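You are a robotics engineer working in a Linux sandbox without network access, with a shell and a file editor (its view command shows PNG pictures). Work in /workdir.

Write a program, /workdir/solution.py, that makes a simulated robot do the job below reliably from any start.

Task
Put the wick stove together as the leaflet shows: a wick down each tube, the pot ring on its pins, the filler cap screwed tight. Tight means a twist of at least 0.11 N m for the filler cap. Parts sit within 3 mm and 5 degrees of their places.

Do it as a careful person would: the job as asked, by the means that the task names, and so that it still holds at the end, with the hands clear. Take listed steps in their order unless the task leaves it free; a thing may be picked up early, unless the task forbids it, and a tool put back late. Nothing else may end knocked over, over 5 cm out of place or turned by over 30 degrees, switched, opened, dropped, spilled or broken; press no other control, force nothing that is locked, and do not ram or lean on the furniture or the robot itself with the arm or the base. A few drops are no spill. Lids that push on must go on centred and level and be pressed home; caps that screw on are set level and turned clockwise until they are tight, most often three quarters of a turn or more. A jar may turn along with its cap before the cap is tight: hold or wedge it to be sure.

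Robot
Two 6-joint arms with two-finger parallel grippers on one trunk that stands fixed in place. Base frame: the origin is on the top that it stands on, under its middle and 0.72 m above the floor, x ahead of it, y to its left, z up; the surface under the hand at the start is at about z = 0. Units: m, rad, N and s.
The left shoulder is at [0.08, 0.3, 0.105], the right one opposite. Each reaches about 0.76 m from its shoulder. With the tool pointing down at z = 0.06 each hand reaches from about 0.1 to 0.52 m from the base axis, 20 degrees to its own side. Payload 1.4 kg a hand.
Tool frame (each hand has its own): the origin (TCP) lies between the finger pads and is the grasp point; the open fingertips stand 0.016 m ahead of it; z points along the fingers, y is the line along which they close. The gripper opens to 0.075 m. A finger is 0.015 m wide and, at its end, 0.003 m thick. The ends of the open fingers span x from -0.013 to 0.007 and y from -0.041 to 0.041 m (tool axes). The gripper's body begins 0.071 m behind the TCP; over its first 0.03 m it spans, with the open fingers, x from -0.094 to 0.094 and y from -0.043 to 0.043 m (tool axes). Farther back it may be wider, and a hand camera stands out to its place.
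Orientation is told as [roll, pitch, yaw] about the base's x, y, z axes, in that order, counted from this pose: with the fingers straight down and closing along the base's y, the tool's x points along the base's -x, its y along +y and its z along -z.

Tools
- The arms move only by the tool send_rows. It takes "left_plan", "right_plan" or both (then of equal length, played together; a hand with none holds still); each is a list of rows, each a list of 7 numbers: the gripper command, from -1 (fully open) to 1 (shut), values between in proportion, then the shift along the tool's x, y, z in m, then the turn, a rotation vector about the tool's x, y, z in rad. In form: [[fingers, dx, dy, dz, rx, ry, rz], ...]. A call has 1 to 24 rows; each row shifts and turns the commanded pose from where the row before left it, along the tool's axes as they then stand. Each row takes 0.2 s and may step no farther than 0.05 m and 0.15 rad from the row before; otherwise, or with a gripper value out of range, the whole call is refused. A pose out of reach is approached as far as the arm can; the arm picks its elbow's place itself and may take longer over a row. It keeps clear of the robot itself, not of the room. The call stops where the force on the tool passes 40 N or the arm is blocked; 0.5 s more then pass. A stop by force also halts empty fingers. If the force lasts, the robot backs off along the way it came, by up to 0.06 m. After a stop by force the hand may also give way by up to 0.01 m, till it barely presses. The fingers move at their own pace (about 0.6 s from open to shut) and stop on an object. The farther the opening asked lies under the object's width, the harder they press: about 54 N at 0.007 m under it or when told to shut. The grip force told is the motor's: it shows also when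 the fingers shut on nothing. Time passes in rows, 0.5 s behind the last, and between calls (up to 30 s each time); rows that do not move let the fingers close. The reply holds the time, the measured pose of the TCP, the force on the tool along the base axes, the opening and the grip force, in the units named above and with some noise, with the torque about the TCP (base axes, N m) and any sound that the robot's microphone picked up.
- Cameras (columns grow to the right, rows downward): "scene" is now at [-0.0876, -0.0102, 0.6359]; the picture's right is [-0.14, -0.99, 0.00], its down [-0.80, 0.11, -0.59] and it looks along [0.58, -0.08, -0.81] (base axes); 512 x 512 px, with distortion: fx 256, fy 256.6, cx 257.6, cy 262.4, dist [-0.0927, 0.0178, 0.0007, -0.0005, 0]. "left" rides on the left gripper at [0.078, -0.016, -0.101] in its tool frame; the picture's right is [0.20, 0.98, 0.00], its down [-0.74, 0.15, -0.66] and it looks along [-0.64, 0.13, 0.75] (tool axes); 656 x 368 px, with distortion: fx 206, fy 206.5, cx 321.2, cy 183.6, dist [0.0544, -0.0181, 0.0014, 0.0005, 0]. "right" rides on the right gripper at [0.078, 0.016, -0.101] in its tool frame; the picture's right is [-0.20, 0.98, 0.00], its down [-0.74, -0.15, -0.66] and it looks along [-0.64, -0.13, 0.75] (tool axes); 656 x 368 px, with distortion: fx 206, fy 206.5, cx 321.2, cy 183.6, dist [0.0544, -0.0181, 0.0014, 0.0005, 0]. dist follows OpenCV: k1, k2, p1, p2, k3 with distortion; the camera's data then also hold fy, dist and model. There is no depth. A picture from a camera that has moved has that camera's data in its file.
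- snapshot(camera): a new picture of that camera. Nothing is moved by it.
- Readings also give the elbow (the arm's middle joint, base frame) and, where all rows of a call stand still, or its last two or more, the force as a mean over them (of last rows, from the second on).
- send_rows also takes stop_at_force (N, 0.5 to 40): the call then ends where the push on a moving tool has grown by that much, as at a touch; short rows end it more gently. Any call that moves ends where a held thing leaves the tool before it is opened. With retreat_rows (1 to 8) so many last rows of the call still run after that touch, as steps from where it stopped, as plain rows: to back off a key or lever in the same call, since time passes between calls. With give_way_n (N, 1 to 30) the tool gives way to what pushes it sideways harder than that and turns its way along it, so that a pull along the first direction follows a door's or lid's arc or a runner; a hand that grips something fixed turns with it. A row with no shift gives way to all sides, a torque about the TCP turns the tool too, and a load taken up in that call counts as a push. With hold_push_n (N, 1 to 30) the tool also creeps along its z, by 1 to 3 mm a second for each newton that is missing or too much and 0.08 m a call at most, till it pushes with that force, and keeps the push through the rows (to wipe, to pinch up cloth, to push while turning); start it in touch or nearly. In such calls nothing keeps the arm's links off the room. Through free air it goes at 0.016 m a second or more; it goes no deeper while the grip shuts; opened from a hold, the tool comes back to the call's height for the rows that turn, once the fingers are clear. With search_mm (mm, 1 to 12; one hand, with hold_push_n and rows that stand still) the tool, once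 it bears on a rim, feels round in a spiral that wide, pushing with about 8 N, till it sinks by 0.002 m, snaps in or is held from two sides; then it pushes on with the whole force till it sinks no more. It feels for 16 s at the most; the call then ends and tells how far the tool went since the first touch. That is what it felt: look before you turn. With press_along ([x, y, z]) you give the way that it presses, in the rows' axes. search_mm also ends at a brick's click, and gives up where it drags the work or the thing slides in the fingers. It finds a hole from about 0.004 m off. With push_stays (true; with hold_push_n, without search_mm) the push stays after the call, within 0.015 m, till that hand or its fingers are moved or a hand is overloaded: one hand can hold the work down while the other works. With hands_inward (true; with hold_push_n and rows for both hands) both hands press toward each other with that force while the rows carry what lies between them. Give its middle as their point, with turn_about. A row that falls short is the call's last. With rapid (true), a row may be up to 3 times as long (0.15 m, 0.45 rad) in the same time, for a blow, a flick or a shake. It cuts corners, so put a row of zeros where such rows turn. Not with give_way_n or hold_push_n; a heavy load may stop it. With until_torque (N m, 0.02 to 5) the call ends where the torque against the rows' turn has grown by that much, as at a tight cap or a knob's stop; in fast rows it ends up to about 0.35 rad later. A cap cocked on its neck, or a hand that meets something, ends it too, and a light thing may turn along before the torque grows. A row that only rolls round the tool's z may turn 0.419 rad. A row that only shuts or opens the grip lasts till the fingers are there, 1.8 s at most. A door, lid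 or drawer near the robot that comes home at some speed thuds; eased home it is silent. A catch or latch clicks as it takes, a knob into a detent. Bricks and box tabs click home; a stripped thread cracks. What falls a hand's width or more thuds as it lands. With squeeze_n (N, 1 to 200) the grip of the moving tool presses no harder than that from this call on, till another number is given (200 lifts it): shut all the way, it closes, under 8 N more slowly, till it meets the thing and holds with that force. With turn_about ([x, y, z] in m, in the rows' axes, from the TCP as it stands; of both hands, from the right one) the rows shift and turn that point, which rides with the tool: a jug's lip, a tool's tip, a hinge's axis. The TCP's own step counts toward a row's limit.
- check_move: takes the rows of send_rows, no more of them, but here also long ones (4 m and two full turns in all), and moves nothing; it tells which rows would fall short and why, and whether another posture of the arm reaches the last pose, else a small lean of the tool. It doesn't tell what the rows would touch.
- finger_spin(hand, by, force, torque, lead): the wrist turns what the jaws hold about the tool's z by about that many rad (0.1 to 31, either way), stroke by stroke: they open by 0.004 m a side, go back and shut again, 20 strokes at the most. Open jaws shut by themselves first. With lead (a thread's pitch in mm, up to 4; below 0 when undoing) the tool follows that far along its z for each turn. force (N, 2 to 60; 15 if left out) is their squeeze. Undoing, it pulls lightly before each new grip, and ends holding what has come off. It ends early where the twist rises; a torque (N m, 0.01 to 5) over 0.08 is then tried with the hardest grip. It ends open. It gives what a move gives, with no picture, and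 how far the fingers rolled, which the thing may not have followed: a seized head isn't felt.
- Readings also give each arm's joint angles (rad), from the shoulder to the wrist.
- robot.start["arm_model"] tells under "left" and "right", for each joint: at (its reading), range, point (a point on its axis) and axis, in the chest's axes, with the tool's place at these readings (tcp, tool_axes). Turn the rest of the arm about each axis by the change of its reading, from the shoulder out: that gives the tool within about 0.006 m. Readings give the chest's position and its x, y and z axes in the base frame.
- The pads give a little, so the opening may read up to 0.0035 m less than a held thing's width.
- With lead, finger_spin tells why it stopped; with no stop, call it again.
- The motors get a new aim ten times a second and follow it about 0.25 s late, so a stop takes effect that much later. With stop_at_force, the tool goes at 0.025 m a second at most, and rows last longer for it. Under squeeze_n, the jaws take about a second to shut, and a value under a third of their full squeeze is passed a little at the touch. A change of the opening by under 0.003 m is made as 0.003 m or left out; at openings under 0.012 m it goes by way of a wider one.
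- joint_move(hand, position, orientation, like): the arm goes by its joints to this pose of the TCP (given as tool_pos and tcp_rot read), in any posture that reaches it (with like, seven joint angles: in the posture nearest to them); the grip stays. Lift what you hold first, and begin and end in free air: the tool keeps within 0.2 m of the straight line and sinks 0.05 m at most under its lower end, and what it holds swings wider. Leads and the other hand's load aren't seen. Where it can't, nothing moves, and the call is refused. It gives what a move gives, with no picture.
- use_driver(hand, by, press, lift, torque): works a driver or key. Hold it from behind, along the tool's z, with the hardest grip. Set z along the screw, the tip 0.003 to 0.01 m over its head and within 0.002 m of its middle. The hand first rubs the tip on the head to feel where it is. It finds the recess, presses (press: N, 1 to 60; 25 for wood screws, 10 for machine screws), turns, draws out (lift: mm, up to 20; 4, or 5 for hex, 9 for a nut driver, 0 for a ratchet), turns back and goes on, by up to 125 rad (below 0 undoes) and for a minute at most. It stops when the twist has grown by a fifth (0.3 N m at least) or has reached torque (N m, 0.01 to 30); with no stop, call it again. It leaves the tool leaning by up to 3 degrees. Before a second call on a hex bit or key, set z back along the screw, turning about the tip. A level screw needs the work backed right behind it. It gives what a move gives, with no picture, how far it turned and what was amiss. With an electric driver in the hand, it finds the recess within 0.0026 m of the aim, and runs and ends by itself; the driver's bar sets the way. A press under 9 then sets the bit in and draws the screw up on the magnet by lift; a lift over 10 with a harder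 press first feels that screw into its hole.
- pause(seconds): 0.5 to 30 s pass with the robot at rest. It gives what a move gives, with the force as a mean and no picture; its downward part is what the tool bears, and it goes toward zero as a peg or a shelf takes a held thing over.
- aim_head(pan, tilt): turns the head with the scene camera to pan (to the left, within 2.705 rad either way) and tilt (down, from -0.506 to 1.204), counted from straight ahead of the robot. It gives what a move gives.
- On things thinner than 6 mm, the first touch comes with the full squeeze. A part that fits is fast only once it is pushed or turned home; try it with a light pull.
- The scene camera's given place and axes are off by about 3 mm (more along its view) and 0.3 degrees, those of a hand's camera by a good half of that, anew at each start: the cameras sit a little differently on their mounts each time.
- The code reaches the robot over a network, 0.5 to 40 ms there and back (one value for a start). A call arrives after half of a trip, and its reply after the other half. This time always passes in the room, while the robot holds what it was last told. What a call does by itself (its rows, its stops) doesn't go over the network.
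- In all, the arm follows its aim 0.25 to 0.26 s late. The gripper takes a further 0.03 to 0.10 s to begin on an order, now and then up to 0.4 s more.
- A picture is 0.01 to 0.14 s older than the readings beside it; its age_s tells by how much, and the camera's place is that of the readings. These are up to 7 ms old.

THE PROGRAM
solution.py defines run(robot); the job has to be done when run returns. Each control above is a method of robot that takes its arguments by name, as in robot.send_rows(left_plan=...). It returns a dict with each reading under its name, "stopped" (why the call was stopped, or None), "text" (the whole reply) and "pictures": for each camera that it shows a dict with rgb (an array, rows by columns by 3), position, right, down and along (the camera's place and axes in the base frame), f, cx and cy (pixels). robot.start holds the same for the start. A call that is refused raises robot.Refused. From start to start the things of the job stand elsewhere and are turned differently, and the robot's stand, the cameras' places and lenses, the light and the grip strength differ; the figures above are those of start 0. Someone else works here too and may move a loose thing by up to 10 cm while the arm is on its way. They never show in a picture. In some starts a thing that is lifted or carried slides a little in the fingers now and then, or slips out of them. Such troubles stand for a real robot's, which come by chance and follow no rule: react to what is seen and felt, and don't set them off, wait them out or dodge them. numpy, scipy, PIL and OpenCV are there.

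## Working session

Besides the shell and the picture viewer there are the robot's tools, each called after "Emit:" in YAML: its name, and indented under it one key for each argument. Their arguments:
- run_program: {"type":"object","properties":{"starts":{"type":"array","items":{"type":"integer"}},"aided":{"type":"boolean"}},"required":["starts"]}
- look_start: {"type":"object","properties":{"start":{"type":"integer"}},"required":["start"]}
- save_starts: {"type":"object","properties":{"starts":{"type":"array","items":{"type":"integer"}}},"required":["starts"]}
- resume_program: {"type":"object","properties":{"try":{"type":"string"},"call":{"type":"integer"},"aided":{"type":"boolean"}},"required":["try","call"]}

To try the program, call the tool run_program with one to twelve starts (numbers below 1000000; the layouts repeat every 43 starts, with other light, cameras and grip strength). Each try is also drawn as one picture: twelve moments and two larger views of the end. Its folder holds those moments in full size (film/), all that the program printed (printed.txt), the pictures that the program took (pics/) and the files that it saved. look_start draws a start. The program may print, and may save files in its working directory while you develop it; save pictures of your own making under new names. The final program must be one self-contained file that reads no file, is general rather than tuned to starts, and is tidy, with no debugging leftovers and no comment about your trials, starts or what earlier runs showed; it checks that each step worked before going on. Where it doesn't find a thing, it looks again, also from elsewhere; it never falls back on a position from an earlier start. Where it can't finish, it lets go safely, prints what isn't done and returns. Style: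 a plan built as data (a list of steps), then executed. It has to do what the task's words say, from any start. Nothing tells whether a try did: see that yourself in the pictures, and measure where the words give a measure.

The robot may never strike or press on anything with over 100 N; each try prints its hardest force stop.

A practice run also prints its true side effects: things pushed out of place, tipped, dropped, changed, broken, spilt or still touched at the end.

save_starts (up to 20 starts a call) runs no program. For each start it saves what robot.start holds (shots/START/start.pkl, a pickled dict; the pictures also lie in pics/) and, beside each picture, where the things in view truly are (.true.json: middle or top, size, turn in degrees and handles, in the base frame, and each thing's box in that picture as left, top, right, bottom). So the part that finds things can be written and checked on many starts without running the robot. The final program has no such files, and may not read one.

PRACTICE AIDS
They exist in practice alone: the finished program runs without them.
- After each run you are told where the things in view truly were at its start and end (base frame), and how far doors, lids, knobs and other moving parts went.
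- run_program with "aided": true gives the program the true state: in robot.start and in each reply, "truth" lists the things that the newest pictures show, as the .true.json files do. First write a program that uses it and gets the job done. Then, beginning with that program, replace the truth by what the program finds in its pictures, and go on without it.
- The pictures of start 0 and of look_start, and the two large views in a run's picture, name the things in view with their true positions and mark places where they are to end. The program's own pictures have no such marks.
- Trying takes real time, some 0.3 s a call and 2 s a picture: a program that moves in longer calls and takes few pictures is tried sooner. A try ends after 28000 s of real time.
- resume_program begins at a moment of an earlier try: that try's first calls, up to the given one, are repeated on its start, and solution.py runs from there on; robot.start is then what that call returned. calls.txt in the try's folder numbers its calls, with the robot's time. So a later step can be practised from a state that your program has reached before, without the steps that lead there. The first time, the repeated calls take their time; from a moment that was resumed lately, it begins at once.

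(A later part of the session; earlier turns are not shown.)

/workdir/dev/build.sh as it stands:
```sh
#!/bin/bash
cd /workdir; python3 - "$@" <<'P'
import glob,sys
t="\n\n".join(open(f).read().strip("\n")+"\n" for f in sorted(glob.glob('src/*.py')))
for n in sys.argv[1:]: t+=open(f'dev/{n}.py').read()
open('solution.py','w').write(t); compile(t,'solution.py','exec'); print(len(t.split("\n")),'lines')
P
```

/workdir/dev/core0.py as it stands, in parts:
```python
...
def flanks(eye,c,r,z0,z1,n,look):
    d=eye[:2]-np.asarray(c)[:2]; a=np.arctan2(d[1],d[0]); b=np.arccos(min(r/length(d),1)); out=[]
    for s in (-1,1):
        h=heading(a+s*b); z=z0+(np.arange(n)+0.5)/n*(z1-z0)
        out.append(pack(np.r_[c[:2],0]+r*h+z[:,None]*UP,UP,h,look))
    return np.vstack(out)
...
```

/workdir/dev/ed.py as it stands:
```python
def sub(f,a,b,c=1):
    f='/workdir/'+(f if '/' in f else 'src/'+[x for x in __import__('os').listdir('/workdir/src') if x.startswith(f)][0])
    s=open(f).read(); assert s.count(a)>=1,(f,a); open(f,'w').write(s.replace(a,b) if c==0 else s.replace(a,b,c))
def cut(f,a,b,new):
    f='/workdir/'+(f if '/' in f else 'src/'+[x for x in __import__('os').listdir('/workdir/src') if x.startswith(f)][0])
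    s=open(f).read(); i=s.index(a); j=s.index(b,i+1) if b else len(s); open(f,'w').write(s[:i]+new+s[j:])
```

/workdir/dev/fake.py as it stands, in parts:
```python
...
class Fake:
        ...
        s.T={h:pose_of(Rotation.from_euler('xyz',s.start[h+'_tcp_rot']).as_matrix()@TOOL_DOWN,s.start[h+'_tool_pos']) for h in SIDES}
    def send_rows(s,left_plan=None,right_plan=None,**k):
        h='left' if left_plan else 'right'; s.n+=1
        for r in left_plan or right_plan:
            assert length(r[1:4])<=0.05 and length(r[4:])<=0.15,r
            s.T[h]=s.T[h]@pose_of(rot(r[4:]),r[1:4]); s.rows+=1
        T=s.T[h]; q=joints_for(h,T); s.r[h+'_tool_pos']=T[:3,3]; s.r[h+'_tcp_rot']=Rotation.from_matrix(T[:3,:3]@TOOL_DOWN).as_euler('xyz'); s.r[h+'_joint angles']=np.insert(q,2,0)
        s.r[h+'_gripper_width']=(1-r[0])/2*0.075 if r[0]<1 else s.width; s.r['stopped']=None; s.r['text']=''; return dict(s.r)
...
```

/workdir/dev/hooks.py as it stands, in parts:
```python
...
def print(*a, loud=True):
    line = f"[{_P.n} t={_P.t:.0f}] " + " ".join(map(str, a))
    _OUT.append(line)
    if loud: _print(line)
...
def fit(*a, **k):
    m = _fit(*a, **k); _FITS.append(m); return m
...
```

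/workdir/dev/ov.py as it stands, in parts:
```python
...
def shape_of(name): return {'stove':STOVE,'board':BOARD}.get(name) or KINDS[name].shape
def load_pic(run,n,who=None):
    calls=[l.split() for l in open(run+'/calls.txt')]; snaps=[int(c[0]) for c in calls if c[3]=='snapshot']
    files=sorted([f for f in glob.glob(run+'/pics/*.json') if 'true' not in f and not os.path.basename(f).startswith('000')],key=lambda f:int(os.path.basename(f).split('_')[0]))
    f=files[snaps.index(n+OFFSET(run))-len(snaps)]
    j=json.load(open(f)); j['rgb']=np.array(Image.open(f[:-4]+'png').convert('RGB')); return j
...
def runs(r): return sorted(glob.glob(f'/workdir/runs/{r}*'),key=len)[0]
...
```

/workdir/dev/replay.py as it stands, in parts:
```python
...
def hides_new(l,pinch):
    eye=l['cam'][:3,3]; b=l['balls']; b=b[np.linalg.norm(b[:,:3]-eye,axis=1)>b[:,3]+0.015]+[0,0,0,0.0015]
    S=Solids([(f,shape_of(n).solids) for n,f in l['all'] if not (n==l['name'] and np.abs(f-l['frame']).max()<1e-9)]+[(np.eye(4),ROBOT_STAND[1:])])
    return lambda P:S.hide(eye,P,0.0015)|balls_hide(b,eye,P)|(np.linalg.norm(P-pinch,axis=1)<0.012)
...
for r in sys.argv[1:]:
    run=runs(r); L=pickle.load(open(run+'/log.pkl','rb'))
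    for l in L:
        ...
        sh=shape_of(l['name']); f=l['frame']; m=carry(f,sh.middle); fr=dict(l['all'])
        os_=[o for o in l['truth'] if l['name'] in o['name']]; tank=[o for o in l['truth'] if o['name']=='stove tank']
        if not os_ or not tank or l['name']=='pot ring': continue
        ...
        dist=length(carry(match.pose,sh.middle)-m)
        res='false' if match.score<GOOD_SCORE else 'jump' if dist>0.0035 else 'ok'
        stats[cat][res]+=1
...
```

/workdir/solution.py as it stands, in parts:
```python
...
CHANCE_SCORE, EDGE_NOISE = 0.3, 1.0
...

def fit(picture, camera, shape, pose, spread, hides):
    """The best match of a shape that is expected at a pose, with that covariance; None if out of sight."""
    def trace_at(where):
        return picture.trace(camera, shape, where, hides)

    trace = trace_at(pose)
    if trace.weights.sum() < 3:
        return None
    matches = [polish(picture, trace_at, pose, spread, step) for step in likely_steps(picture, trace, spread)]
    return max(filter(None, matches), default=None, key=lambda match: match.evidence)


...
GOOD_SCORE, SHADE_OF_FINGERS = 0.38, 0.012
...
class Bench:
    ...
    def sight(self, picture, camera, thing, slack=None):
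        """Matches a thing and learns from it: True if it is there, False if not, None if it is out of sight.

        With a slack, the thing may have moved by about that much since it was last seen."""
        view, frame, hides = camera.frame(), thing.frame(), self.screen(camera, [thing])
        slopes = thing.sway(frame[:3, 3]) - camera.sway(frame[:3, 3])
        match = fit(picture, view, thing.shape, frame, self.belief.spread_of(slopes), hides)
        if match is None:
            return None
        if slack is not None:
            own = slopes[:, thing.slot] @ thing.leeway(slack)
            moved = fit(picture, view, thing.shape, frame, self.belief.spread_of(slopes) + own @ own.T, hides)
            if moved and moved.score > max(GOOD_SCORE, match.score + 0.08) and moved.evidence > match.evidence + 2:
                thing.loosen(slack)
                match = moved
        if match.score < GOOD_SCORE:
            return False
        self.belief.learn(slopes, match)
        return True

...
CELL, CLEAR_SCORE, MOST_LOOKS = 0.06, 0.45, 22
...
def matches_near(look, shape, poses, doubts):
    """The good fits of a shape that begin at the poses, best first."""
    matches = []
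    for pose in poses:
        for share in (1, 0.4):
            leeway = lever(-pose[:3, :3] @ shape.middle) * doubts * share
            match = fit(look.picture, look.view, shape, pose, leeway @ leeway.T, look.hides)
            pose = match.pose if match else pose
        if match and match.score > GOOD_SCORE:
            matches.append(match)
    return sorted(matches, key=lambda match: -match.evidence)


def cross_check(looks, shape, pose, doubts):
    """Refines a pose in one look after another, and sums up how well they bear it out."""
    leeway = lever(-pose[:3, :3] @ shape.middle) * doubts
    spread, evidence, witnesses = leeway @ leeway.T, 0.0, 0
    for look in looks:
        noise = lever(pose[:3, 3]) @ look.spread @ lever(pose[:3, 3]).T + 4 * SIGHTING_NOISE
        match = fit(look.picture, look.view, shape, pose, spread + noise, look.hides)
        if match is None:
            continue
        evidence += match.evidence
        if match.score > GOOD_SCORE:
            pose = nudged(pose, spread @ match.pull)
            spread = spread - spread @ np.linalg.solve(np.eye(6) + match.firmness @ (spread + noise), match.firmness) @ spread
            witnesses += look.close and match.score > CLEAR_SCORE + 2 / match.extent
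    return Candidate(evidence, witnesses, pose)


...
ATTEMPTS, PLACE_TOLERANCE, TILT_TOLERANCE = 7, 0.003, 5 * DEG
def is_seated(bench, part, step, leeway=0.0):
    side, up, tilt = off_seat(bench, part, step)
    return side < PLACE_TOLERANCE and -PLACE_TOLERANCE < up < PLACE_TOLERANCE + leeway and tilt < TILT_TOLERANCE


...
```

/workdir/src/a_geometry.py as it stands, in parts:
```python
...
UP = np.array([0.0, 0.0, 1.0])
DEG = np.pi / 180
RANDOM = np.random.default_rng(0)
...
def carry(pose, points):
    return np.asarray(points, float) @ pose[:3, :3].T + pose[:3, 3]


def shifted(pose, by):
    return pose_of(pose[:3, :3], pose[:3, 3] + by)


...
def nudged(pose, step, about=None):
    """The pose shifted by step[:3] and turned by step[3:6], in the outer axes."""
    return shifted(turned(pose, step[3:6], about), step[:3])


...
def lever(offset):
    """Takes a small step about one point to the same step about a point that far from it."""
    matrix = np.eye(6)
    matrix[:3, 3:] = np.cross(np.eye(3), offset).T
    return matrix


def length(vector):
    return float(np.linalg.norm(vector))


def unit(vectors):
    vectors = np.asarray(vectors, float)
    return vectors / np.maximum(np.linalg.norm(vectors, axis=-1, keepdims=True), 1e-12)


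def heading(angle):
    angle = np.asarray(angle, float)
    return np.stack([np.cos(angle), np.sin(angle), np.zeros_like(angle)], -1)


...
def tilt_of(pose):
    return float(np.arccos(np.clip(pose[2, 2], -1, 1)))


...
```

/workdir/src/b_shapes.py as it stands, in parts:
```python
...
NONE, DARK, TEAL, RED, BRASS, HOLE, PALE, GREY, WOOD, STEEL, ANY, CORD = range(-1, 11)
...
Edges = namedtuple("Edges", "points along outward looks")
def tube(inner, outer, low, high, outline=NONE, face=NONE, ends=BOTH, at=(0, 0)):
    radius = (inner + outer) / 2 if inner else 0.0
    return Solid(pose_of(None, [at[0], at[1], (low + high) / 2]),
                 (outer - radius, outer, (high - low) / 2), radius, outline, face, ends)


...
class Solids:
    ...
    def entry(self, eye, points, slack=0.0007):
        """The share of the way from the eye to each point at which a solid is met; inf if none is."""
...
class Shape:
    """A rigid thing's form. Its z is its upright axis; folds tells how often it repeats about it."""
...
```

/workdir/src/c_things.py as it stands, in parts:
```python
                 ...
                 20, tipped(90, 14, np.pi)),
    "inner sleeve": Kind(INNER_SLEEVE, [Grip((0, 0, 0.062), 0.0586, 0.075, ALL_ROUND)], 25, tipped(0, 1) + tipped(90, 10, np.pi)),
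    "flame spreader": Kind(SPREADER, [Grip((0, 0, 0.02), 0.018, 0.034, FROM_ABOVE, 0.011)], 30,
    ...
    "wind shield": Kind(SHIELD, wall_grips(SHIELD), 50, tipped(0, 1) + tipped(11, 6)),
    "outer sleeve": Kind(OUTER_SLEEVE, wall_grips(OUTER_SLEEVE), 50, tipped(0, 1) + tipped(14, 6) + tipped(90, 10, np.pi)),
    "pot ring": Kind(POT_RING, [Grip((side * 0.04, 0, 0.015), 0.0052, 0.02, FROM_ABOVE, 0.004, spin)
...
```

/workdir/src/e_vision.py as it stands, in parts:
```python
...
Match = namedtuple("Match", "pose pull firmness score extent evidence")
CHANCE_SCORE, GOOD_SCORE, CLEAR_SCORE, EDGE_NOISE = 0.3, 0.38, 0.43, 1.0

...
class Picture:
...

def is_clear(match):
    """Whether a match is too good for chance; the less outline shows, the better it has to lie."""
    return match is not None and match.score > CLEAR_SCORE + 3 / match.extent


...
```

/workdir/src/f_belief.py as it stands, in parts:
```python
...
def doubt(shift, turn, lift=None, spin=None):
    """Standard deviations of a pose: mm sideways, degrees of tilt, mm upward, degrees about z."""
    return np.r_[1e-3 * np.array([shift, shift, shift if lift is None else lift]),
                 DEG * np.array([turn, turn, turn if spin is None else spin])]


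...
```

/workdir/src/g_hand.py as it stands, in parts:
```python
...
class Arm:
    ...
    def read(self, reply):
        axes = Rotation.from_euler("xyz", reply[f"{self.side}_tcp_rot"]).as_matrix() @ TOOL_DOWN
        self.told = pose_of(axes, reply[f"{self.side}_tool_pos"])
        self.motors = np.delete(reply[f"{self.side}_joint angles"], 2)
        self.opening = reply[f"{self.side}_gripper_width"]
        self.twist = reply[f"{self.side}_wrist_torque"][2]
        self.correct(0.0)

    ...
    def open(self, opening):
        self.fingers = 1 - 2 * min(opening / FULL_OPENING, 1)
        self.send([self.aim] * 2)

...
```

View /workdir/view/b.png

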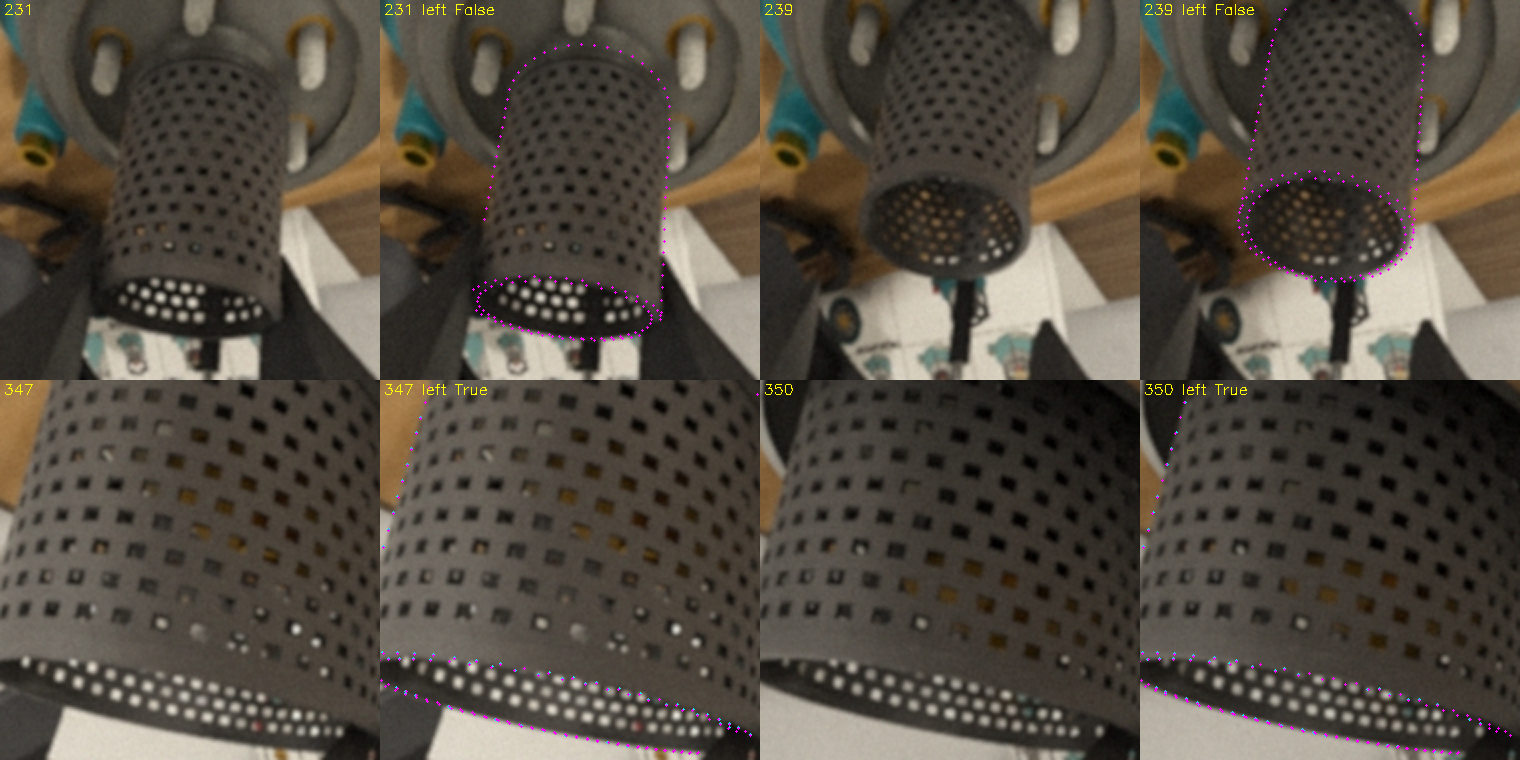

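View /workdir/view/a.png

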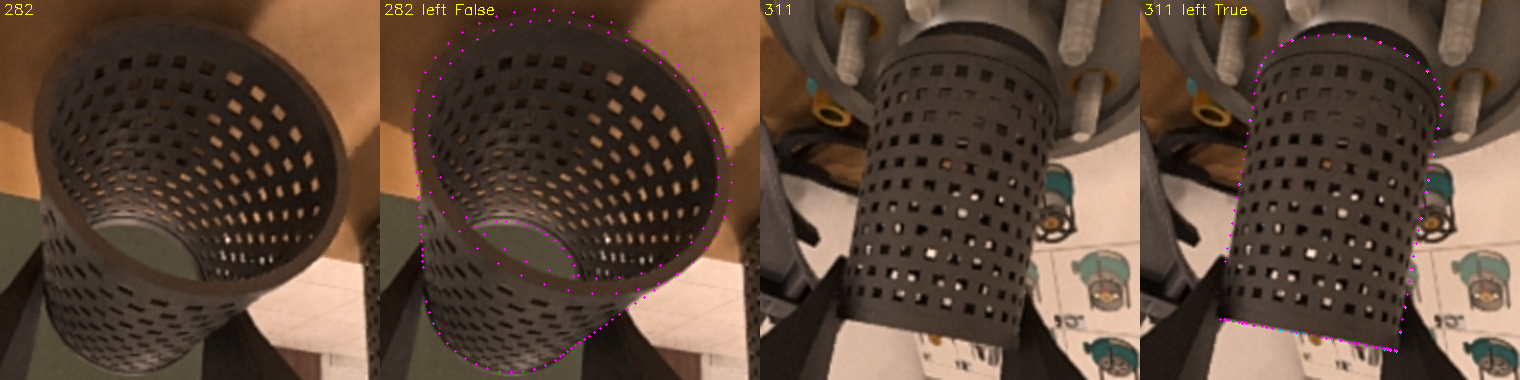

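```bash
cd /workdir/dev; grep -h "see.*inner sleeve" ../runs/022_start0/trace.txt ../runs/022_start27/trace.txt | grep "z \[0.105" | cut -c1-150 | tail -3; cat > var.py <<'E'
exec(open('replay.py').read().split("stats=")[0])
import copy
def edges_b(self, eye):
    points, along, first, second, (face, outline) = *np.split(self.borders[:, :12], 4, axis=1), self.borders[:, 12:].T
    sees_first, sees_second = (((eye - points) * normal).sum(axis=1) > 0 for normal in (first, second))
    looks = np.where((sees_first != sees_second) & (outline != NONE), outline, np.where(sees_first, face, NONE))
    centres, (radius, side, step, flank_looks) = self.flanks[:, :3], self.flanks[:, 3:].T
    dx, dy = (eye - centres)[:, :2].T
    out = heading(np.arctan2(dy, dx) + side * np.arccos(np.minimum(radius / np.hypot(dx, dy), 1)))
    looks = np.r_[looks, np.where(np.hypot(dx, dy) > radius, flank_looks, NONE)].astype(int)
    points, seen = np.r_[points, centres + radius[:, None] * out], looks != NONE
    seen[seen] = self.body.entry(eye, points[seen]) > 1
    return Edges(points[seen], np.r_[along, step[:, None] * UP][seen], np.r_[np.where(sees_first[:, None], second, first), out][seen], looks[seen])
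class SB(Shape): edges=edges_b
D={'inner sleeve':(0.0267,0.0293,0,0.0754),'outer sleeve':(0.048,0.0508,0,0.0802)}
V={n:{'a':Shape([tube(*d,STEEL,PALE)]),'b':SB([tube(*d,STEEL,PALE)]),'c':SB([tube(*d,STEEL,NONE)]),'d':SB([tube(*d,STEEL,ANY)])} for n,d in D.items()}
from collections import defaultdict
R=defaultdict(list)
for r in sys.argv[1:]:
    run=runs(r); L=pickle.load(open(run+'/log.pkl','rb'))
    for l in L:
        if l['name'] not in D or l['who']=='scene': continue
        sh=shape_of(l['name']); f=l['frame']; m=carry(f,sh.middle); fr=dict(l['all'])
        os_=[o for o in l['truth'] if l['name'] in o['name']]; tank=[o for o in l['truth'] if o['name']=='stove tank']
        if not os_ or not tank: continue
        o=os_[0]; off=carry(fr['stove'],[0,-0.021,0.096])-tank[0]['centre']
        if length(m-o['centre']-off)>0.0028 or abs(tilt_of(f)/DEG-o['tilt'])>2.5: continue
        pic=Picture(load_pic(run,l['n'])); H=hides_new(l,np.ones(3)*9); base=lever(-f[:3,:3]@sh.middle)*doubt(1.5,1.5); sp=base@base.T
        start=nudged(f,base@RANDOM.normal(size=6)*0.6); far=shifted(f,0.015*unit(np.cross(m-l['cam'][:3,3],RANDOM.normal(size=3))))
        for k,s in V[l['name']].items():
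            a=fit(pic,l['cam'],s,start,sp,H); b=fit(pic,l['cam'],s,far,sp,H)
            if a and b: R[l['name'],k].append((a.score,b.score,length(carry(a.pose,sh.middle)-o['centre']-off)*1000,tilt_of(a.pose)/DEG-o['tilt']))
for k in sorted(R):
    a=np.array(R[k]); print(k,len(a),'true',np.percentile(a[:,0],[0,5,50]).round(2),'off',np.percentile(a[:,1],[50,95,100]).round(2),'err',np.percentile(a[:,2],[50,95]).round(1),'tilt',np.percentile(abs(a[:,3]),[50,95]).round(1))
E
python3 var.py 021_start12 022_start5 022_start0 022_start1 022_start16 022_start27
```

```text
[281 t=478]       see right inner sleeve: True 0.42/118 0.46/117 moved 0.5mm 0.4deg | err [ 1.3 -0.1  0.2] tilt 1/0 z [0.105, 0.18]
[324 t=489]       see left inner sleeve: True 0.48/116 0.49/116 moved 2.7mm 1.1deg | err [ 0.9 -1.3  0. ] tilt 1/0 z [0.105, 0.18]
[325 t=489]       see right inner sleeve: True 0.68/82 0.82/75 moved 5.8mm 1.5deg | err [2.  3.3 0.4] tilt 1/0 z [0.105, 0.18]
('inner sleeve', 'a') 71 true [0.33 0.37 0.49] off [0.24 0.4  0.51] err [2.  4.6] tilt [0.5 1.8]
('inner sleeve', 'b') 71 true [0.32 0.38 0.56] off [0.27 0.51 0.65] err [1.9 4.5] tilt [0.9 4.5]
('inner sleeve', 'c') 71 true [0.41 0.45 0.62] off [0.3  0.48 0.57] err [2.2 4.4] tilt [0.8 3.8]
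('inner sleeve', 'd') 71 true [0.43 0.44 0.59] off [0.3  0.53 0.6 ] err [2.  4.6] tilt [0.9 3.2]
('outer sleeve', 'a') 77 true [0.31 0.4  0.57] off [0.22 0.39 0.67] err [1.9 3.9] tilt [0.4 1.4]
('outer sleeve', 'b') 77 true [0.33 0.39 0.61] off [0.29 0.48 0.74] err [2.2 4.7] tilt [0.6 3.8]
('outer sleeve', 'c') 77 true [0.38 0.44 0.63] off [0.32 0.51 0.73] err [2.7 5. ] tilt [1.1 4.5]
('outer sleeve', 'd') 77 true [0.39 0.41 0.61] off [0.32 0.52 0.74] err [2.3 4.4] tilt [1.  3.3]
```

```bash
cd /workdir/dev; python3 - <<'E'
from ed import *
sub('e_','CHANCE_SCORE, GOOD_SCORE, CLEAR_SCORE, EDGE_NOISE = 0.3, 0.38, 0.43, 1.0','CHANCE_SCORE, CLEAR_SCORE, EDGE_NOISE = 0.3, 0.43, 1.0')
cut('e_','def is_clear','def fit(','''def is_fair(match):
    """Whether a match is better than chance; the less outline shows, the better it has to lie."""
    return match is not None and match.score > CHANCE_SCORE + 2.5 / match.extent


def is_clear(match):
    return match is not None and match.score > CLEAR_SCORE + 3 / match.extent


''')
sub('h_','if match.score < GOOD_SCORE:','if not is_fair(match):')
sub('j_','if match and match.score > GOOD_SCORE:','if is_fair(match):')
sub('j_','if match.score > GOOD_SCORE:','if is_fair(match):')
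sub('m_','return side < PLACE_TOLERANCE and','return side < PLACE_TOLERANCE + 0.001 and')
E
grep -n GOOD_SCORE ../src/*.py; sed -i 's/match.score<GOOD_SCORE/not is_fair(match)/' replay.py; ./build.sh hooks; python3 -m pyflakes ../solution.py 2>&1 | head
```

```text
2029 lines
python3.13: No module named pyflakes
```

Emit:
run_program:
  starts: [1,6,16,27,18,19,34,36,4,14]
  aided: true

```text
start 1: the program ran to its end; ended at 1252 s after 762 calls; force stops 0; side effects: none; picture: runs/023_start1/film.png
truly, at the start (base frame, m): waxed wick middle [0.3, 0.295, 0.044], turned -90.0 degrees; waxed wick middle [0.34, 0.295, 0.044], turned -90.0 degrees; waxed wick middle [0.38, 0.295, 0.044], turned -90.0 degrees; waxed wick middle [0.3, 0.255, 0.044], turned -90.0 degrees; waxed wick middle [0.34, 0.255, 0.044], turned -90.0 degrees; waxed wick middle [0.38, 0.255, 0.044], turned -90.0 degrees; inner sleeve middle [0.585, 0.153, 0.029], turned -94.0 degrees; outer sleeve middle [0.177, 0.359, 0.052], turned -111.0 degrees; wind shield middle [0.402, 0.41, 0.043], turned 41.0 degrees; flame spreader middle [0.215, -0.236, 0.028], turned -131.0 degrees; pot ring middle [0.42, -0.236, 0.039], turned -90.0 degrees; filler cap middle [0.145, -0.144, 0.009], turned -111.0 degrees; wick board middle [0.36, 0.07, 0.022], turned -90.0 degrees; stove tank middle [0.315, 0.059, 0.111], turned -90.0 degrees; wick stove leaflet middle [0.628, -0.19, 0.133], turned -90.0 degrees
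truly, at the end (base frame, m): inner sleeve middle [0.315, 0.08, 0.143], turned 26.0 degrees; outer sleeve middle [0.315, 0.08, 0.145], turned 138.0 degrees; wind shield middle [0.315, 0.079, 0.133], turned -16.0 degrees; flame spreader middle [0.315, 0.08, 0.186], turned -96.0 degrees; pot ring middle [0.315, 0.089, 0.207], turned -90.0 degrees; filler cap middle [0.233, -0.195, 0.03], turned 30.0 degrees; stove tank middle [0.315, 0.06, 0.111], turned -90.0 degrees; wick board middle [0.36, 0.07, 0.022], turned -90.0 degrees; wick stove leaflet middle [0.628, -0.19, 0.133], turned -90.0 degrees
[264 t=570] setback: the right arm fell short
[266 t=573] setback: the right arm fell short
[534 t=1045] setback: the filler cap doesn't go into its seat
[571 t=1077] setback: the filler cap doesn't go into its seat
[607 t=1107] setback: the filler cap doesn't go into its seat
[642 t=1135] setback: the filler cap doesn't go into its seat
[678 t=1165] setback: the filler cap doesn't go into its seat
[714 t=1195] setback: the filler cap doesn't go into its seat
[750 t=1225] setback: the filler cap doesn't go into its seat
[762 t=1252] not done: filler cap
[762 t=1252] finished; cpu 380

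start 6: the program ran to its end; ended at 697 s after 335 calls; force stops 0; side effects: none; picture: runs/023_start6/film.png
truly, at the start (base frame, m): waxed wick middle [0.3, 0.195, 0.044], turned -90.0 degrees; waxed wick middle [0.34, 0.195, 0.044], turned -90.0 degrees; waxed wick middle [0.38, 0.195, 0.044], turned -90.0 degrees; waxed wick middle [0.3, 0.155, 0.044], turned -90.0 degrees; waxed wick middle [0.34, 0.155, 0.044], turned -90.0 degrees; waxed wick middle [0.38, 0.155, 0.044], turned -90.0 degrees; inner sleeve middle [0.581, 0.01, 0.029], turned 87.0 degrees; outer sleeve middle [0.207, 0.189, 0.055], turned 38.0 degrees; wind shield middle [0.534, 0.351, 0.039], turned 77.0 degrees; flame spreader middle [0.232, -0.41, 0.028], turned -102.0 degrees; pot ring middle [0.42, -0.336, 0.039], turned -90.0 degrees; filler cap middle [0.174, -0.195, 0.015], turned -99.0 degrees; wick stove leaflet middle [0.628, -0.29, 0.133], turned -90.0 degrees; stove tank middle [0.315, -0.041, 0.111], turned -90.0 degrees; wick board middle [0.36, -0.03, 0.022], turned -90.0 degrees
truly, at the end (base frame, m): waxed wick middle [0.349, -0.001, 0.094], turned -90.0 degrees; waxed wick middle [0.315, 0.019, 0.094], turned -151.0 degrees; waxed wick middle [0.348, -0.04, 0.094], turned -103.0 degrees; inner sleeve middle [0.29, 0.344, 0.044], turned 30.0 degrees; outer sleeve middle [0.207, 0.189, 0.055], turned 38.0 degrees; wind shield middle [0.534, 0.351, 0.039], turned 77.0 degrees; flame spreader middle [0.232, -0.41, 0.028], turned -102.0 degrees; pot ring middle [0.42, -0.336, 0.039], turned -90.0 degrees; filler cap middle [0.174, -0.195, 0.015], turned -99.0 degrees; wick stove leaflet middle [0.628, -0.29, 0.133], turned -90.0 degrees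; stove tank middle [0.315, -0.04, 0.111], turned -90.0 degrees; wick board middle [0.36, -0.03, 0.022], turned -90.0 degrees
[287 t=597] setback: the left arm fell short
[289 t=600] setback: the left arm fell short
[305 t=627] setback: the left arm fell short
[307 t=630] setback: the left arm fell short
[309 t=633] setback: the left arm fell short
[331 t=686] setback: the left arm fell short
[333 t=690] setback: the left arm fell short
[335 t=697] not done: inner sleeve, flame spreader, wind shield, outer sleeve, pot ring, filler cap
[335 t=697] finished; cpu 247

start 16: the program ran to its end; ended at 985 s after 558 calls; force stops 0; side effects: none; picture: runs/023_start16/film.png
truly, at the start (base frame, m): waxed wick middle [0.3, 0.195, 0.044], turned -90.0 degrees; waxed wick middle [0.34, 0.195, 0.044], turned -90.0 degrees; waxed wick middle [0.38, 0.195, 0.044], turned -90.0 degrees; waxed wick middle [0.34, 0.155, 0.044], turned -90.0 degrees; waxed wick middle [0.38, 0.155, 0.044], turned -90.0 degrees; inner sleeve middle [0.487, 0.043, 0.053], turned -105.0 degrees; outer sleeve middle [0.278, 0.374, 0.055], turned -101.0 degrees; wind shield middle [0.467, 0.35, 0.043], turned -45.0 degrees; pot ring middle [0.42, -0.336, 0.039], turned -90.0 degrees; filler cap middle [0.183, -0.185, 0.016], turned 5.0 degrees; wick stove leaflet middle [0.628, -0.29, 0.133], turned -90.0 degrees; stove tank middle [0.315, -0.041, 0.111], turned -90.0 degrees; wick board middle [0.36, -0.03, 0.022], turned -90.0 degrees
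truly, at the end (base frame, m): inner sleeve middle [0.314, -0.02, 0.143], turned -117.0 degrees; outer sleeve middle [0.314, -0.019, 0.145], turned -164.0 degrees; wind shield middle [0.314, -0.02, 0.133], turned -130.0 degrees; flame spreader middle [0.314, -0.021, 0.186], turned 33.0 degrees; pot ring middle [0.307, -0.024, 0.207], turned 29.0 degrees; filler cap middle [0.313, -0.148, 0.085], turned -24.0 degrees; wick stove leaflet middle [0.628, -0.29, 0.133], turned -90.0 degrees; stove tank middle [0.314, -0.041, 0.111], turned -91.0 degrees; wick board middle [0.36, -0.03, 0.022], turned -90.0 degrees
[464 t=823] twist on the cap: 0.35 N m
[472 t=837] setback: the filler cap doesn't sit in its place
[492 t=870] twist on the cap: 0.38 N m
[500 t=884] setback: the filler cap doesn't sit in its place
[518 t=916] twist on the cap: 0.39 N m
[528 t=935] setback: the filler cap doesn't sit in its place
[548 t=967] twist on the cap: 0.39 N m
[558 t=985] the stove is put together
[558 t=985] finished; cpu 285

start 27: the program ran to its end; ended at 942 s after 540 calls; force stops 0; side effects: none; picture: runs/023_start27/film.png
truly, at the start (base frame, m): waxed wick middle [0.34, 0.195, 0.044], turned -90.0 degrees; waxed wick middle [0.38, 0.195, 0.044], turned -90.0 degrees; waxed wick middle [0.34, 0.155, 0.044], turned -90.0 degrees; waxed wick middle [0.38, 0.155, 0.044], turned -90.0 degrees; inner sleeve middle [0.576, 0.093, 0.029], turned 92.0 degrees; outer sleeve middle [0.22, 0.365, 0.055], turned 135.0 degrees; wind shield middle [0.507, 0.282, 0.043], turned -83.0 degrees; flame spreader middle [0.251, -0.29, 0.028], turned 83.0 degrees; pot ring middle [0.42, -0.336, 0.039], turned -90.0 degrees; filler cap middle [0.177, -0.245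, 0.009], turned -68.0 degrees; wick stove leaflet middle [0.628, -0.29, 0.133], turned -90.0 degrees; stove tank middle [0.315, -0.041, 0.111], turned -90.0 degrees; wick board middle [0.36, -0.03, 0.022], turned -90.0 degrees
truly, at the end (base frame, m): inner sleeve middle [0.315, -0.02, 0.143], turned 72.0 degrees; outer sleeve middle [0.315, -0.02, 0.145], turned 99.0 degrees; wind shield middle [0.315, -0.02, 0.133], turned -157.0 degrees; flame spreader middle [0.314, -0.02, 0.186], turned 156.0 degrees; pot ring middle [0.307, -0.024, 0.207], turned 30.0 degrees; filler cap middle [0.315, -0.148, 0.082], turned -116.0 degrees; wick stove leaflet middle [0.628, -0.29, 0.133], turned -90.0 degrees; stove tank middle [0.315, -0.041, 0.111], turned -90.0 degrees; wick board middle [0.36, -0.03, 0.022], turned -90.0 degrees
[411 t=690] setback: the filler cap isn't where it was
[424 t=722] setback: the right arm fell short
[534 t=936] twist on the cap: 0.58 N m
[540 t=942] the stove is put together
[540 t=942] finished; cpu 220

start 18: the program ran to its end; ended at 901 s after 563 calls; force stops 0; side effects: none; picture: runs/023_start18/film.png
truly, at the start (base frame, m): waxed wick middle [0.34, 0.195, 0.044], turned -90.0 degrees; waxed wick middle [0.38, 0.195, 0.044], turned -90.0 degrees; waxed wick middle [0.34, 0.155, 0.044], turned -90.0 degrees; waxed wick middle [0.38, 0.155, 0.044], turned -90.0 degrees; inner sleeve middle [0.575, 0.196, 0.029], turned -87.0 degrees; outer sleeve middle [0.217, 0.318, 0.055], turned -173.0 degrees; wind shield middle [0.532, 0.357, 0.039], turned -116.0 degrees; flame spreader middle [0.236, -0.361, 0.028], turned -89.0 degrees; pot ring middle [0.42, -0.336, 0.039], turned -90.0 degrees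; filler cap middle [0.304, -0.211, 0.024], turned 80.0 degrees; wick stove leaflet middle [0.628, -0.29, 0.133], turned -90.0 degrees; stove tank middle [0.315, -0.041, 0.111], turned -90.0 degrees; wick board middle [0.36, -0.03, 0.022], turned -90.0 degrees
truly, at the end (base frame, m): inner sleeve middle [0.315, -0.02, 0.143], turned -79.0 degrees; outer sleeve middle [0.315, -0.02, 0.145], turned 171.0 degrees; wind shield middle [0.316, -0.021, 0.133], turned 167.0 degrees; flame spreader middle [0.315, -0.021, 0.186], turned 8.0 degrees; pot ring middle [0.307, -0.024, 0.207], turned 30.0 degrees; filler cap middle [0.315, -0.148, 0.082], turned 130.0 degrees; wick stove leaflet middle [0.628, -0.29, 0.133], turned -90.0 degrees; stove tank middle [0.315, -0.041, 0.111], turned -90.0 degrees; wick board middle [0.36, -0.03, 0.022], turned -90.0 degrees
[420 t=648] setback: the left arm has no free way
[546 t=878] twist on the cap: 0.04 N m
[557 t=892] twist on the cap: 0.56 N m
[563 t=901] the stove is put together
[563 t=901] finished; cpu 195

start 19: the program ran to its end; ended at 1017 s after 578 calls; force stops 0; side effects: none; picture: runs/023_start19/film.png
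truly, at the start (base frame, m): waxed wick middle [0.3, 0.245, 0.044], turned -90.0 degrees; waxed wick middle [0.34, 0.245, 0.044], turned -90.0 degrees; waxed wick middle [0.38, 0.245, 0.044], turned -90.0 degrees; waxed wick middle [0.3, 0.205, 0.044], turned -90.0 degrees; waxed wick middle [0.34, 0.205, 0.044], turned -90.0 degrees; waxed wick middle [0.38, 0.205, 0.044], turned -90.0 degrees; inner sleeve middle [0.584, 0.216, 0.029], turned 96.0 degrees; outer sleeve middle [0.204, 0.311, 0.055], turned 62.0 degrees; wind shield middle [0.505, 0.396, 0.043], turned 72.0 degrees; flame spreader middle [0.23, -0.218, 0.028], turned 5.0 degrees; pot ring middle [0.42, -0.286, 0.039], turned -90.0 degrees; filler cap middle [0.253, -0.373, 0.024], turned 95.0 degrees; wick stove leaflet middle [0.633, -0.221, 0.133], turned -91.0 degrees; wick board middle [0.36, 0.02, 0.022], turned -90.0 degrees; stove tank middle [0.315, 0.009, 0.111], turned -90.0 degrees
truly, at the end (base frame, m): inner sleeve middle [0.312, 0.032, 0.143], turned 38.0 degrees; outer sleeve middle [0.312, 0.032, 0.145], turned -26.0 degrees; wind shield middle [0.312, 0.031, 0.133], turned 1.0 degrees; flame spreader middle [0.311, 0.032, 0.186], turned 53.0 degrees; pot ring middle [0.313, 0.041, 0.207], turned -92.0 degrees; filler cap middle [0.308, -0.096, 0.085], turned 172.0 degrees; wick stove leaflet middle [0.633, -0.221, 0.133], turned -91.0 degrees; stove tank middle [0.312, 0.011, 0.111], turned -92.0 degrees; wick board middle [0.36, 0.02, 0.022], turned -90.0 degrees
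[447 t=798] setback: the cap is cocked on its thread
[486 t=866] twist on the cap: 0.36 N m
[495 t=884] setback: the filler cap doesn't sit in its place
[514 t=914] twist on the cap: 0.48 N m
[523 t=930] setback: the filler cap doesn't sit in its place
[542 t=962] twist on the cap: 0.45 N m
[550 t=973] setback: the filler cap doesn't sit in its place
[568 t=1001] twist on the cap: 0.34 N m
[578 t=1017] the stove is put together
[578 t=1017] finished; cpu 255

start 34: the program ran to its end; ended at 968 s after 588 calls; force stops 0; side effects: none; picture: runs/023_start34/film.png
truly, at the start (base frame, m): waxed wick middle [0.3, 0.295, 0.044], turned -90.0 degrees; waxed wick middle [0.34, 0.295, 0.044], turned -90.0 degrees; waxed wick middle [0.38, 0.295, 0.044], turned -90.0 degrees; waxed wick middle [0.3, 0.255, 0.044], turned -90.0 degrees; waxed wick middle [0.34, 0.255, 0.044], turned -90.0 degrees; waxed wick middle [0.38, 0.255, 0.044], turned -90.0 degrees; inner sleeve middle [0.585, 0.266, 0.029], turned -86.0 degrees; outer sleeve middle [0.307, 0.449, 0.055], turned 21.0 degrees; wind shield middle [0.476, 0.449, 0.043], turned -161.0 degrees; flame spreader middle [0.266, -0.242, 0.028], turned 1.0 degrees; pot ring middle [0.42, -0.236, 0.039], turned -90.0 degrees; filler cap middle [0.178, -0.105, 0.009], turned 78.0 degrees; wick board middle [0.36, 0.07, 0.022], turned -90.0 degrees; stove tank middle [0.315, 0.059, 0.111], turned -90.0 degrees; wick stove leaflet middle [0.628, -0.19, 0.133], turned -90.0 degrees
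truly, at the end (base frame, m): inner sleeve middle [0.313, 0.081, 0.143], turned -113.0 degrees; outer sleeve middle [0.314, 0.08, 0.145], turned -55.0 degrees; wind shield middle [0.315, 0.082, 0.133], turned 105.0 degrees; flame spreader middle [0.314, 0.08, 0.186], turned 65.0 degrees; pot ring middle [0.314, 0.091, 0.207], turned -91.0 degrees; filler cap middle [0.416, -0.126, 0.024], turned 99.0 degrees; stove tank middle [0.313, 0.061, 0.111], turned -91.0 degrees; wick board middle [0.36, 0.07, 0.022], turned -90.0 degrees; wick stove leaflet middle [0.628, -0.19, 0.133], turned -90.0 degrees
[441 t=730] setback: the right arm fell short
[477 t=812] setback: the cap is cocked on its thread
[501 t=852] setback: the cap is cocked on its thread
[504 t=858] setback: the left arm fell short
[536 t=888] setback: the right arm fell short
[555 t=926] setback: the right arm fell short
[578 t=946] setback: the right arm fell short
[588 t=968] not done: filler cap
[588 t=968] finished; cpu 244

start 36: the program ran to its end; ended at 1005 s after 660 calls; force stops 0; side effects: none; picture: runs/023_start36/film.png
truly, at the start (base frame, m): waxed wick middle [0.3, 0.295, 0.044], turned -90.0 degrees; waxed wick middle [0.34, 0.295, 0.044], turned -90.0 degrees; waxed wick middle [0.38, 0.295, 0.044], turned -90.0 degrees; waxed wick middle [0.3, 0.255, 0.044], turned -90.0 degrees; waxed wick middle [0.34, 0.255, 0.044], turned -90.0 degrees; waxed wick middle [0.38, 0.255, 0.044], turned -90.0 degrees; inner sleeve middle [0.497, 0.074, 0.053], turned 30.0 degrees; outer sleeve middle [0.237, 0.379, 0.055], turned -114.0 degrees; wind shield middle [0.513, 0.426, 0.043], turned 164.0 degrees; flame spreader middle [0.185, -0.246, 0.024], turned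 -169.0 degrees; pot ring middle [0.42, -0.236, 0.039], turned -90.0 degrees; filler cap middle [0.183, -0.129, 0.016], turned -176.0 degrees; wick board middle [0.36, 0.07, 0.022], turned -90.0 degrees; stove tank middle [0.315, 0.059, 0.111], turned -90.0 degrees; wick stove leaflet middle [0.628, -0.19, 0.133], turned -90.0 degrees
truly, at the end (base frame, m): waxed wick middle [0.278, 0.101, 0.094], turned -130.0 degrees; waxed wick middle [0.309, 0.042, 0.094], turned -166.0 degrees; inner sleeve middle [0.311, 0.08, 0.143], turned 26.0 degrees; outer sleeve middle [0.31, 0.081, 0.145], turned 169.0 degrees; wind shield middle [0.311, 0.079, 0.133], turned 106.0 degrees; flame spreader middle [0.311, 0.081, 0.186], turned -78.0 degrees; pot ring middle [0.312, 0.09, 0.207], turned -93.0 degrees; filler cap middle [0.414, -0.091, 0.024], turned 29.0 degrees; stove tank middle [0.31, 0.06, 0.111], turned -93.0 degrees; wick board middle [0.36, 0.07, 0.022], turned -90.0 degrees; wick stove leaflet middle [0.628, -0.19, 0.133], turned -90.0 degrees
[301 t=501] setback: the left arm fell short
[481 t=801] setback: the cap is cocked on its thread
[498 t=822] setback: the left arm fell short
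[523 t=844] setback: the left arm fell short
[542 t=874] setback: the cap is cocked on its thread
[575 t=907] setback: the right arm fell short
[589 t=919] setback: the right arm fell short
[649 t=987] setback: the cap is cocked on its thread
[660 t=1005] not done: filler cap
[660 t=1005] finished; cpu 266

start 4: the program ran to its end; ended at 766 s after 469 calls; force stops 0; side effects: none; picture: runs/023_start4/film.png
truly, at the start (base frame, m): waxed wick middle [0.3, 0.295, 0.044], turned -90.0 degrees; waxed wick middle [0.34, 0.295, 0.044], turned -90.0 degrees; waxed wick middle [0.38, 0.295, 0.044], turned -90.0 degrees; waxed wick middle [0.3, 0.255, 0.044], turned -90.0 degrees; waxed wick middle [0.34, 0.255, 0.044], turned -90.0 degrees; waxed wick middle [0.38, 0.255, 0.044], turned -90.0 degrees; inner sleeve middle [0.496, 0.229, 0.053], turned 21.0 degrees; outer sleeve middle [0.274, 0.387, 0.055], turned -179.0 degrees; wind shield middle [0.542, 0.406, 0.04], turned -2.0 degrees; flame spreader middle [0.199, -0.176, 0.028], turned -128.0 degrees; pot ring middle [0.42, -0.236, 0.039], turned -90.0 degrees; filler cap middle [0.295, -0.297, 0.024], turned -68.0 degrees; wick board middle [0.36, 0.07, 0.022], turned -90.0 degrees; stove tank middle [0.315, 0.059, 0.111], turned -90.0 degrees; wick stove leaflet middle [0.628, -0.19, 0.133], turned -90.0 degrees
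truly, at the end (base frame, m): inner sleeve middle [0.317, 0.082, 0.143], turned -1.0 degrees; outer sleeve middle [0.317, 0.083, 0.145], turned 135.0 degrees; wind shield middle [0.318, 0.082, 0.133], turned -56.0 degrees; flame spreader middle [0.317, 0.082, 0.186], turned -89.0 degrees; pot ring middle [0.317, 0.092, 0.207], turned -88.0 degrees; filler cap middle [0.322, -0.045, 0.086], turned -54.0 degrees; stove tank middle [0.318, 0.062, 0.111], turned -88.0 degrees; wick board middle [0.36, 0.07, 0.022], turned -90.0 degrees; wick stove leaflet middle [0.628, -0.19, 0.133], turned -90.0 degrees
[376 t=625] setback: the right arm fell short
[397 t=643] setback: the right arm fell short
[460 t=750] twist on the cap: 0.46 N m
[469 t=766] the stove is put together
[469 t=766] finished; cpu 199

start 14: the program ran to its end; ended at 888 s after 543 calls; force stops 0; side effects: none; picture: runs/023_start14/film.png
truly, at the start (base frame, m): waxed wick middle [0.33, 0.145, 0.044], turned -90.0 degrees; waxed wick middle [0.33, 0.105, 0.044], turned -90.0 degrees; inner sleeve middle [0.454, -0.076, 0.053], turned -73.0 degrees; outer sleeve middle [0.111, 0.139, 0.049], turned 124.0 degrees; wind shield middle [0.466, 0.245, 0.043], turned 103.0 degrees; flame spreader middle [0.13, -0.426, 0.022], turned -29.0 degrees; pot ring middle [0.37, -0.386, 0.039], turned -90.0 degrees; filler cap middle [0.199, -0.505, 0.024], turned 97.0 degrees; wick stove leaflet middle [0.578, -0.34, 0.133], turned -90.0 degrees; wick board middle [0.31, -0.08, 0.022], turned -90.0 degrees; stove tank middle [0.265, -0.091, 0.111], turned -90.0 degrees
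truly, at the end (base frame, m): inner sleeve middle [0.264, -0.07, 0.143], turned -25.0 degrees; outer sleeve middle [0.265, -0.069, 0.145], turned 53.0 degrees; wind shield middle [0.265, -0.071, 0.133], turned 31.0 degrees; flame spreader middle [0.264, -0.07, 0.186], turned 150.0 degrees; pot ring middle [0.257, -0.074, 0.207], turned 30.0 degrees; filler cap middle [0.265, -0.198, 0.082], turned -123.0 degrees; wick stove leaflet middle [0.578, -0.34, 0.133], turned -90.0 degrees; stove tank middle [0.265, -0.091, 0.111], turned -90.0 degrees; wick board middle [0.31, -0.08, 0.022], turned -90.0 degrees
[243 t=412] setback: the right arm stopped: stopped in row 10 (right hand): the held thing left the tool; the commanded pose is now the measured one
[250 t=422] setback: no hand can take the flame spreader
[537 t=879] twist on the cap: 0.48 N m
[543 t=888] the stove is put together
[543 t=888] finished; cpu 189
```

```bash
cd /workdir; for s in 1 6 27 34 36 4; do echo "== $s"; grep -B1 "setback: .* fell short" runs/023_start$s/trace.txt >/dev/null; grep -h "out of reach" runs/023_start$s/trace.txt | sed -E 's/ +/ /g; s/send_rows //; s/ F=.* g=[0-9.]+//; s/hand out of reach, approached as far as the arm can//' | cut -c1-210; done
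```

```text
== 1
== 6
[309 t=633] left rows=5 p=[0.3029 0.3225 0.1365] ['left : row 4 (row 4: joint 4 at its end (1 is at the shoulder); short by 0.003 m and 0.0 rad)']
== 27
[424 t=722] right rows=5 p=[ 0.1291 -0.1964 0.0441] ["right : row 2 (row 2: the arm would meet the robot's body; short by 0.01 m and 0.0 rad)"]
== 34
[441 t=730] right rows=24 p=[ 0.0146 -0.1814 0.0799] ["right : row 24 (row 24: the arm would meet the robot's body; short by 0.011 m and 0.087 rad)"]
[504 t=858] left rows=24 p=[ 0.2518 -0.0826 0.242 ] ['left : row 19 (row 19: the arm would meet the other arm; short by 0.004 m and 0.0 rad)']
== 36
[301 t=501] left rows=5 p=[ 0.1757 -0.251 0.051 ] ['left : row 4 (row 4: the arm would meet the other arm; short by 0.005 m and 0.0 rad)']
[498 t=822] left rows=24 p=[ 0.2385 -0.1061 0.2054] ['left : row 5 (row 5: the arm would meet the other arm; short by 0.023 m and 0.07 rad)']
[523 t=844] left rows=24 p=[ 0.2077 -0.1062 0.1633] ['left : row 3 (row 3: the arm would meet the other arm; short by 0.02 m and 0.07 rad)']
== 4
```

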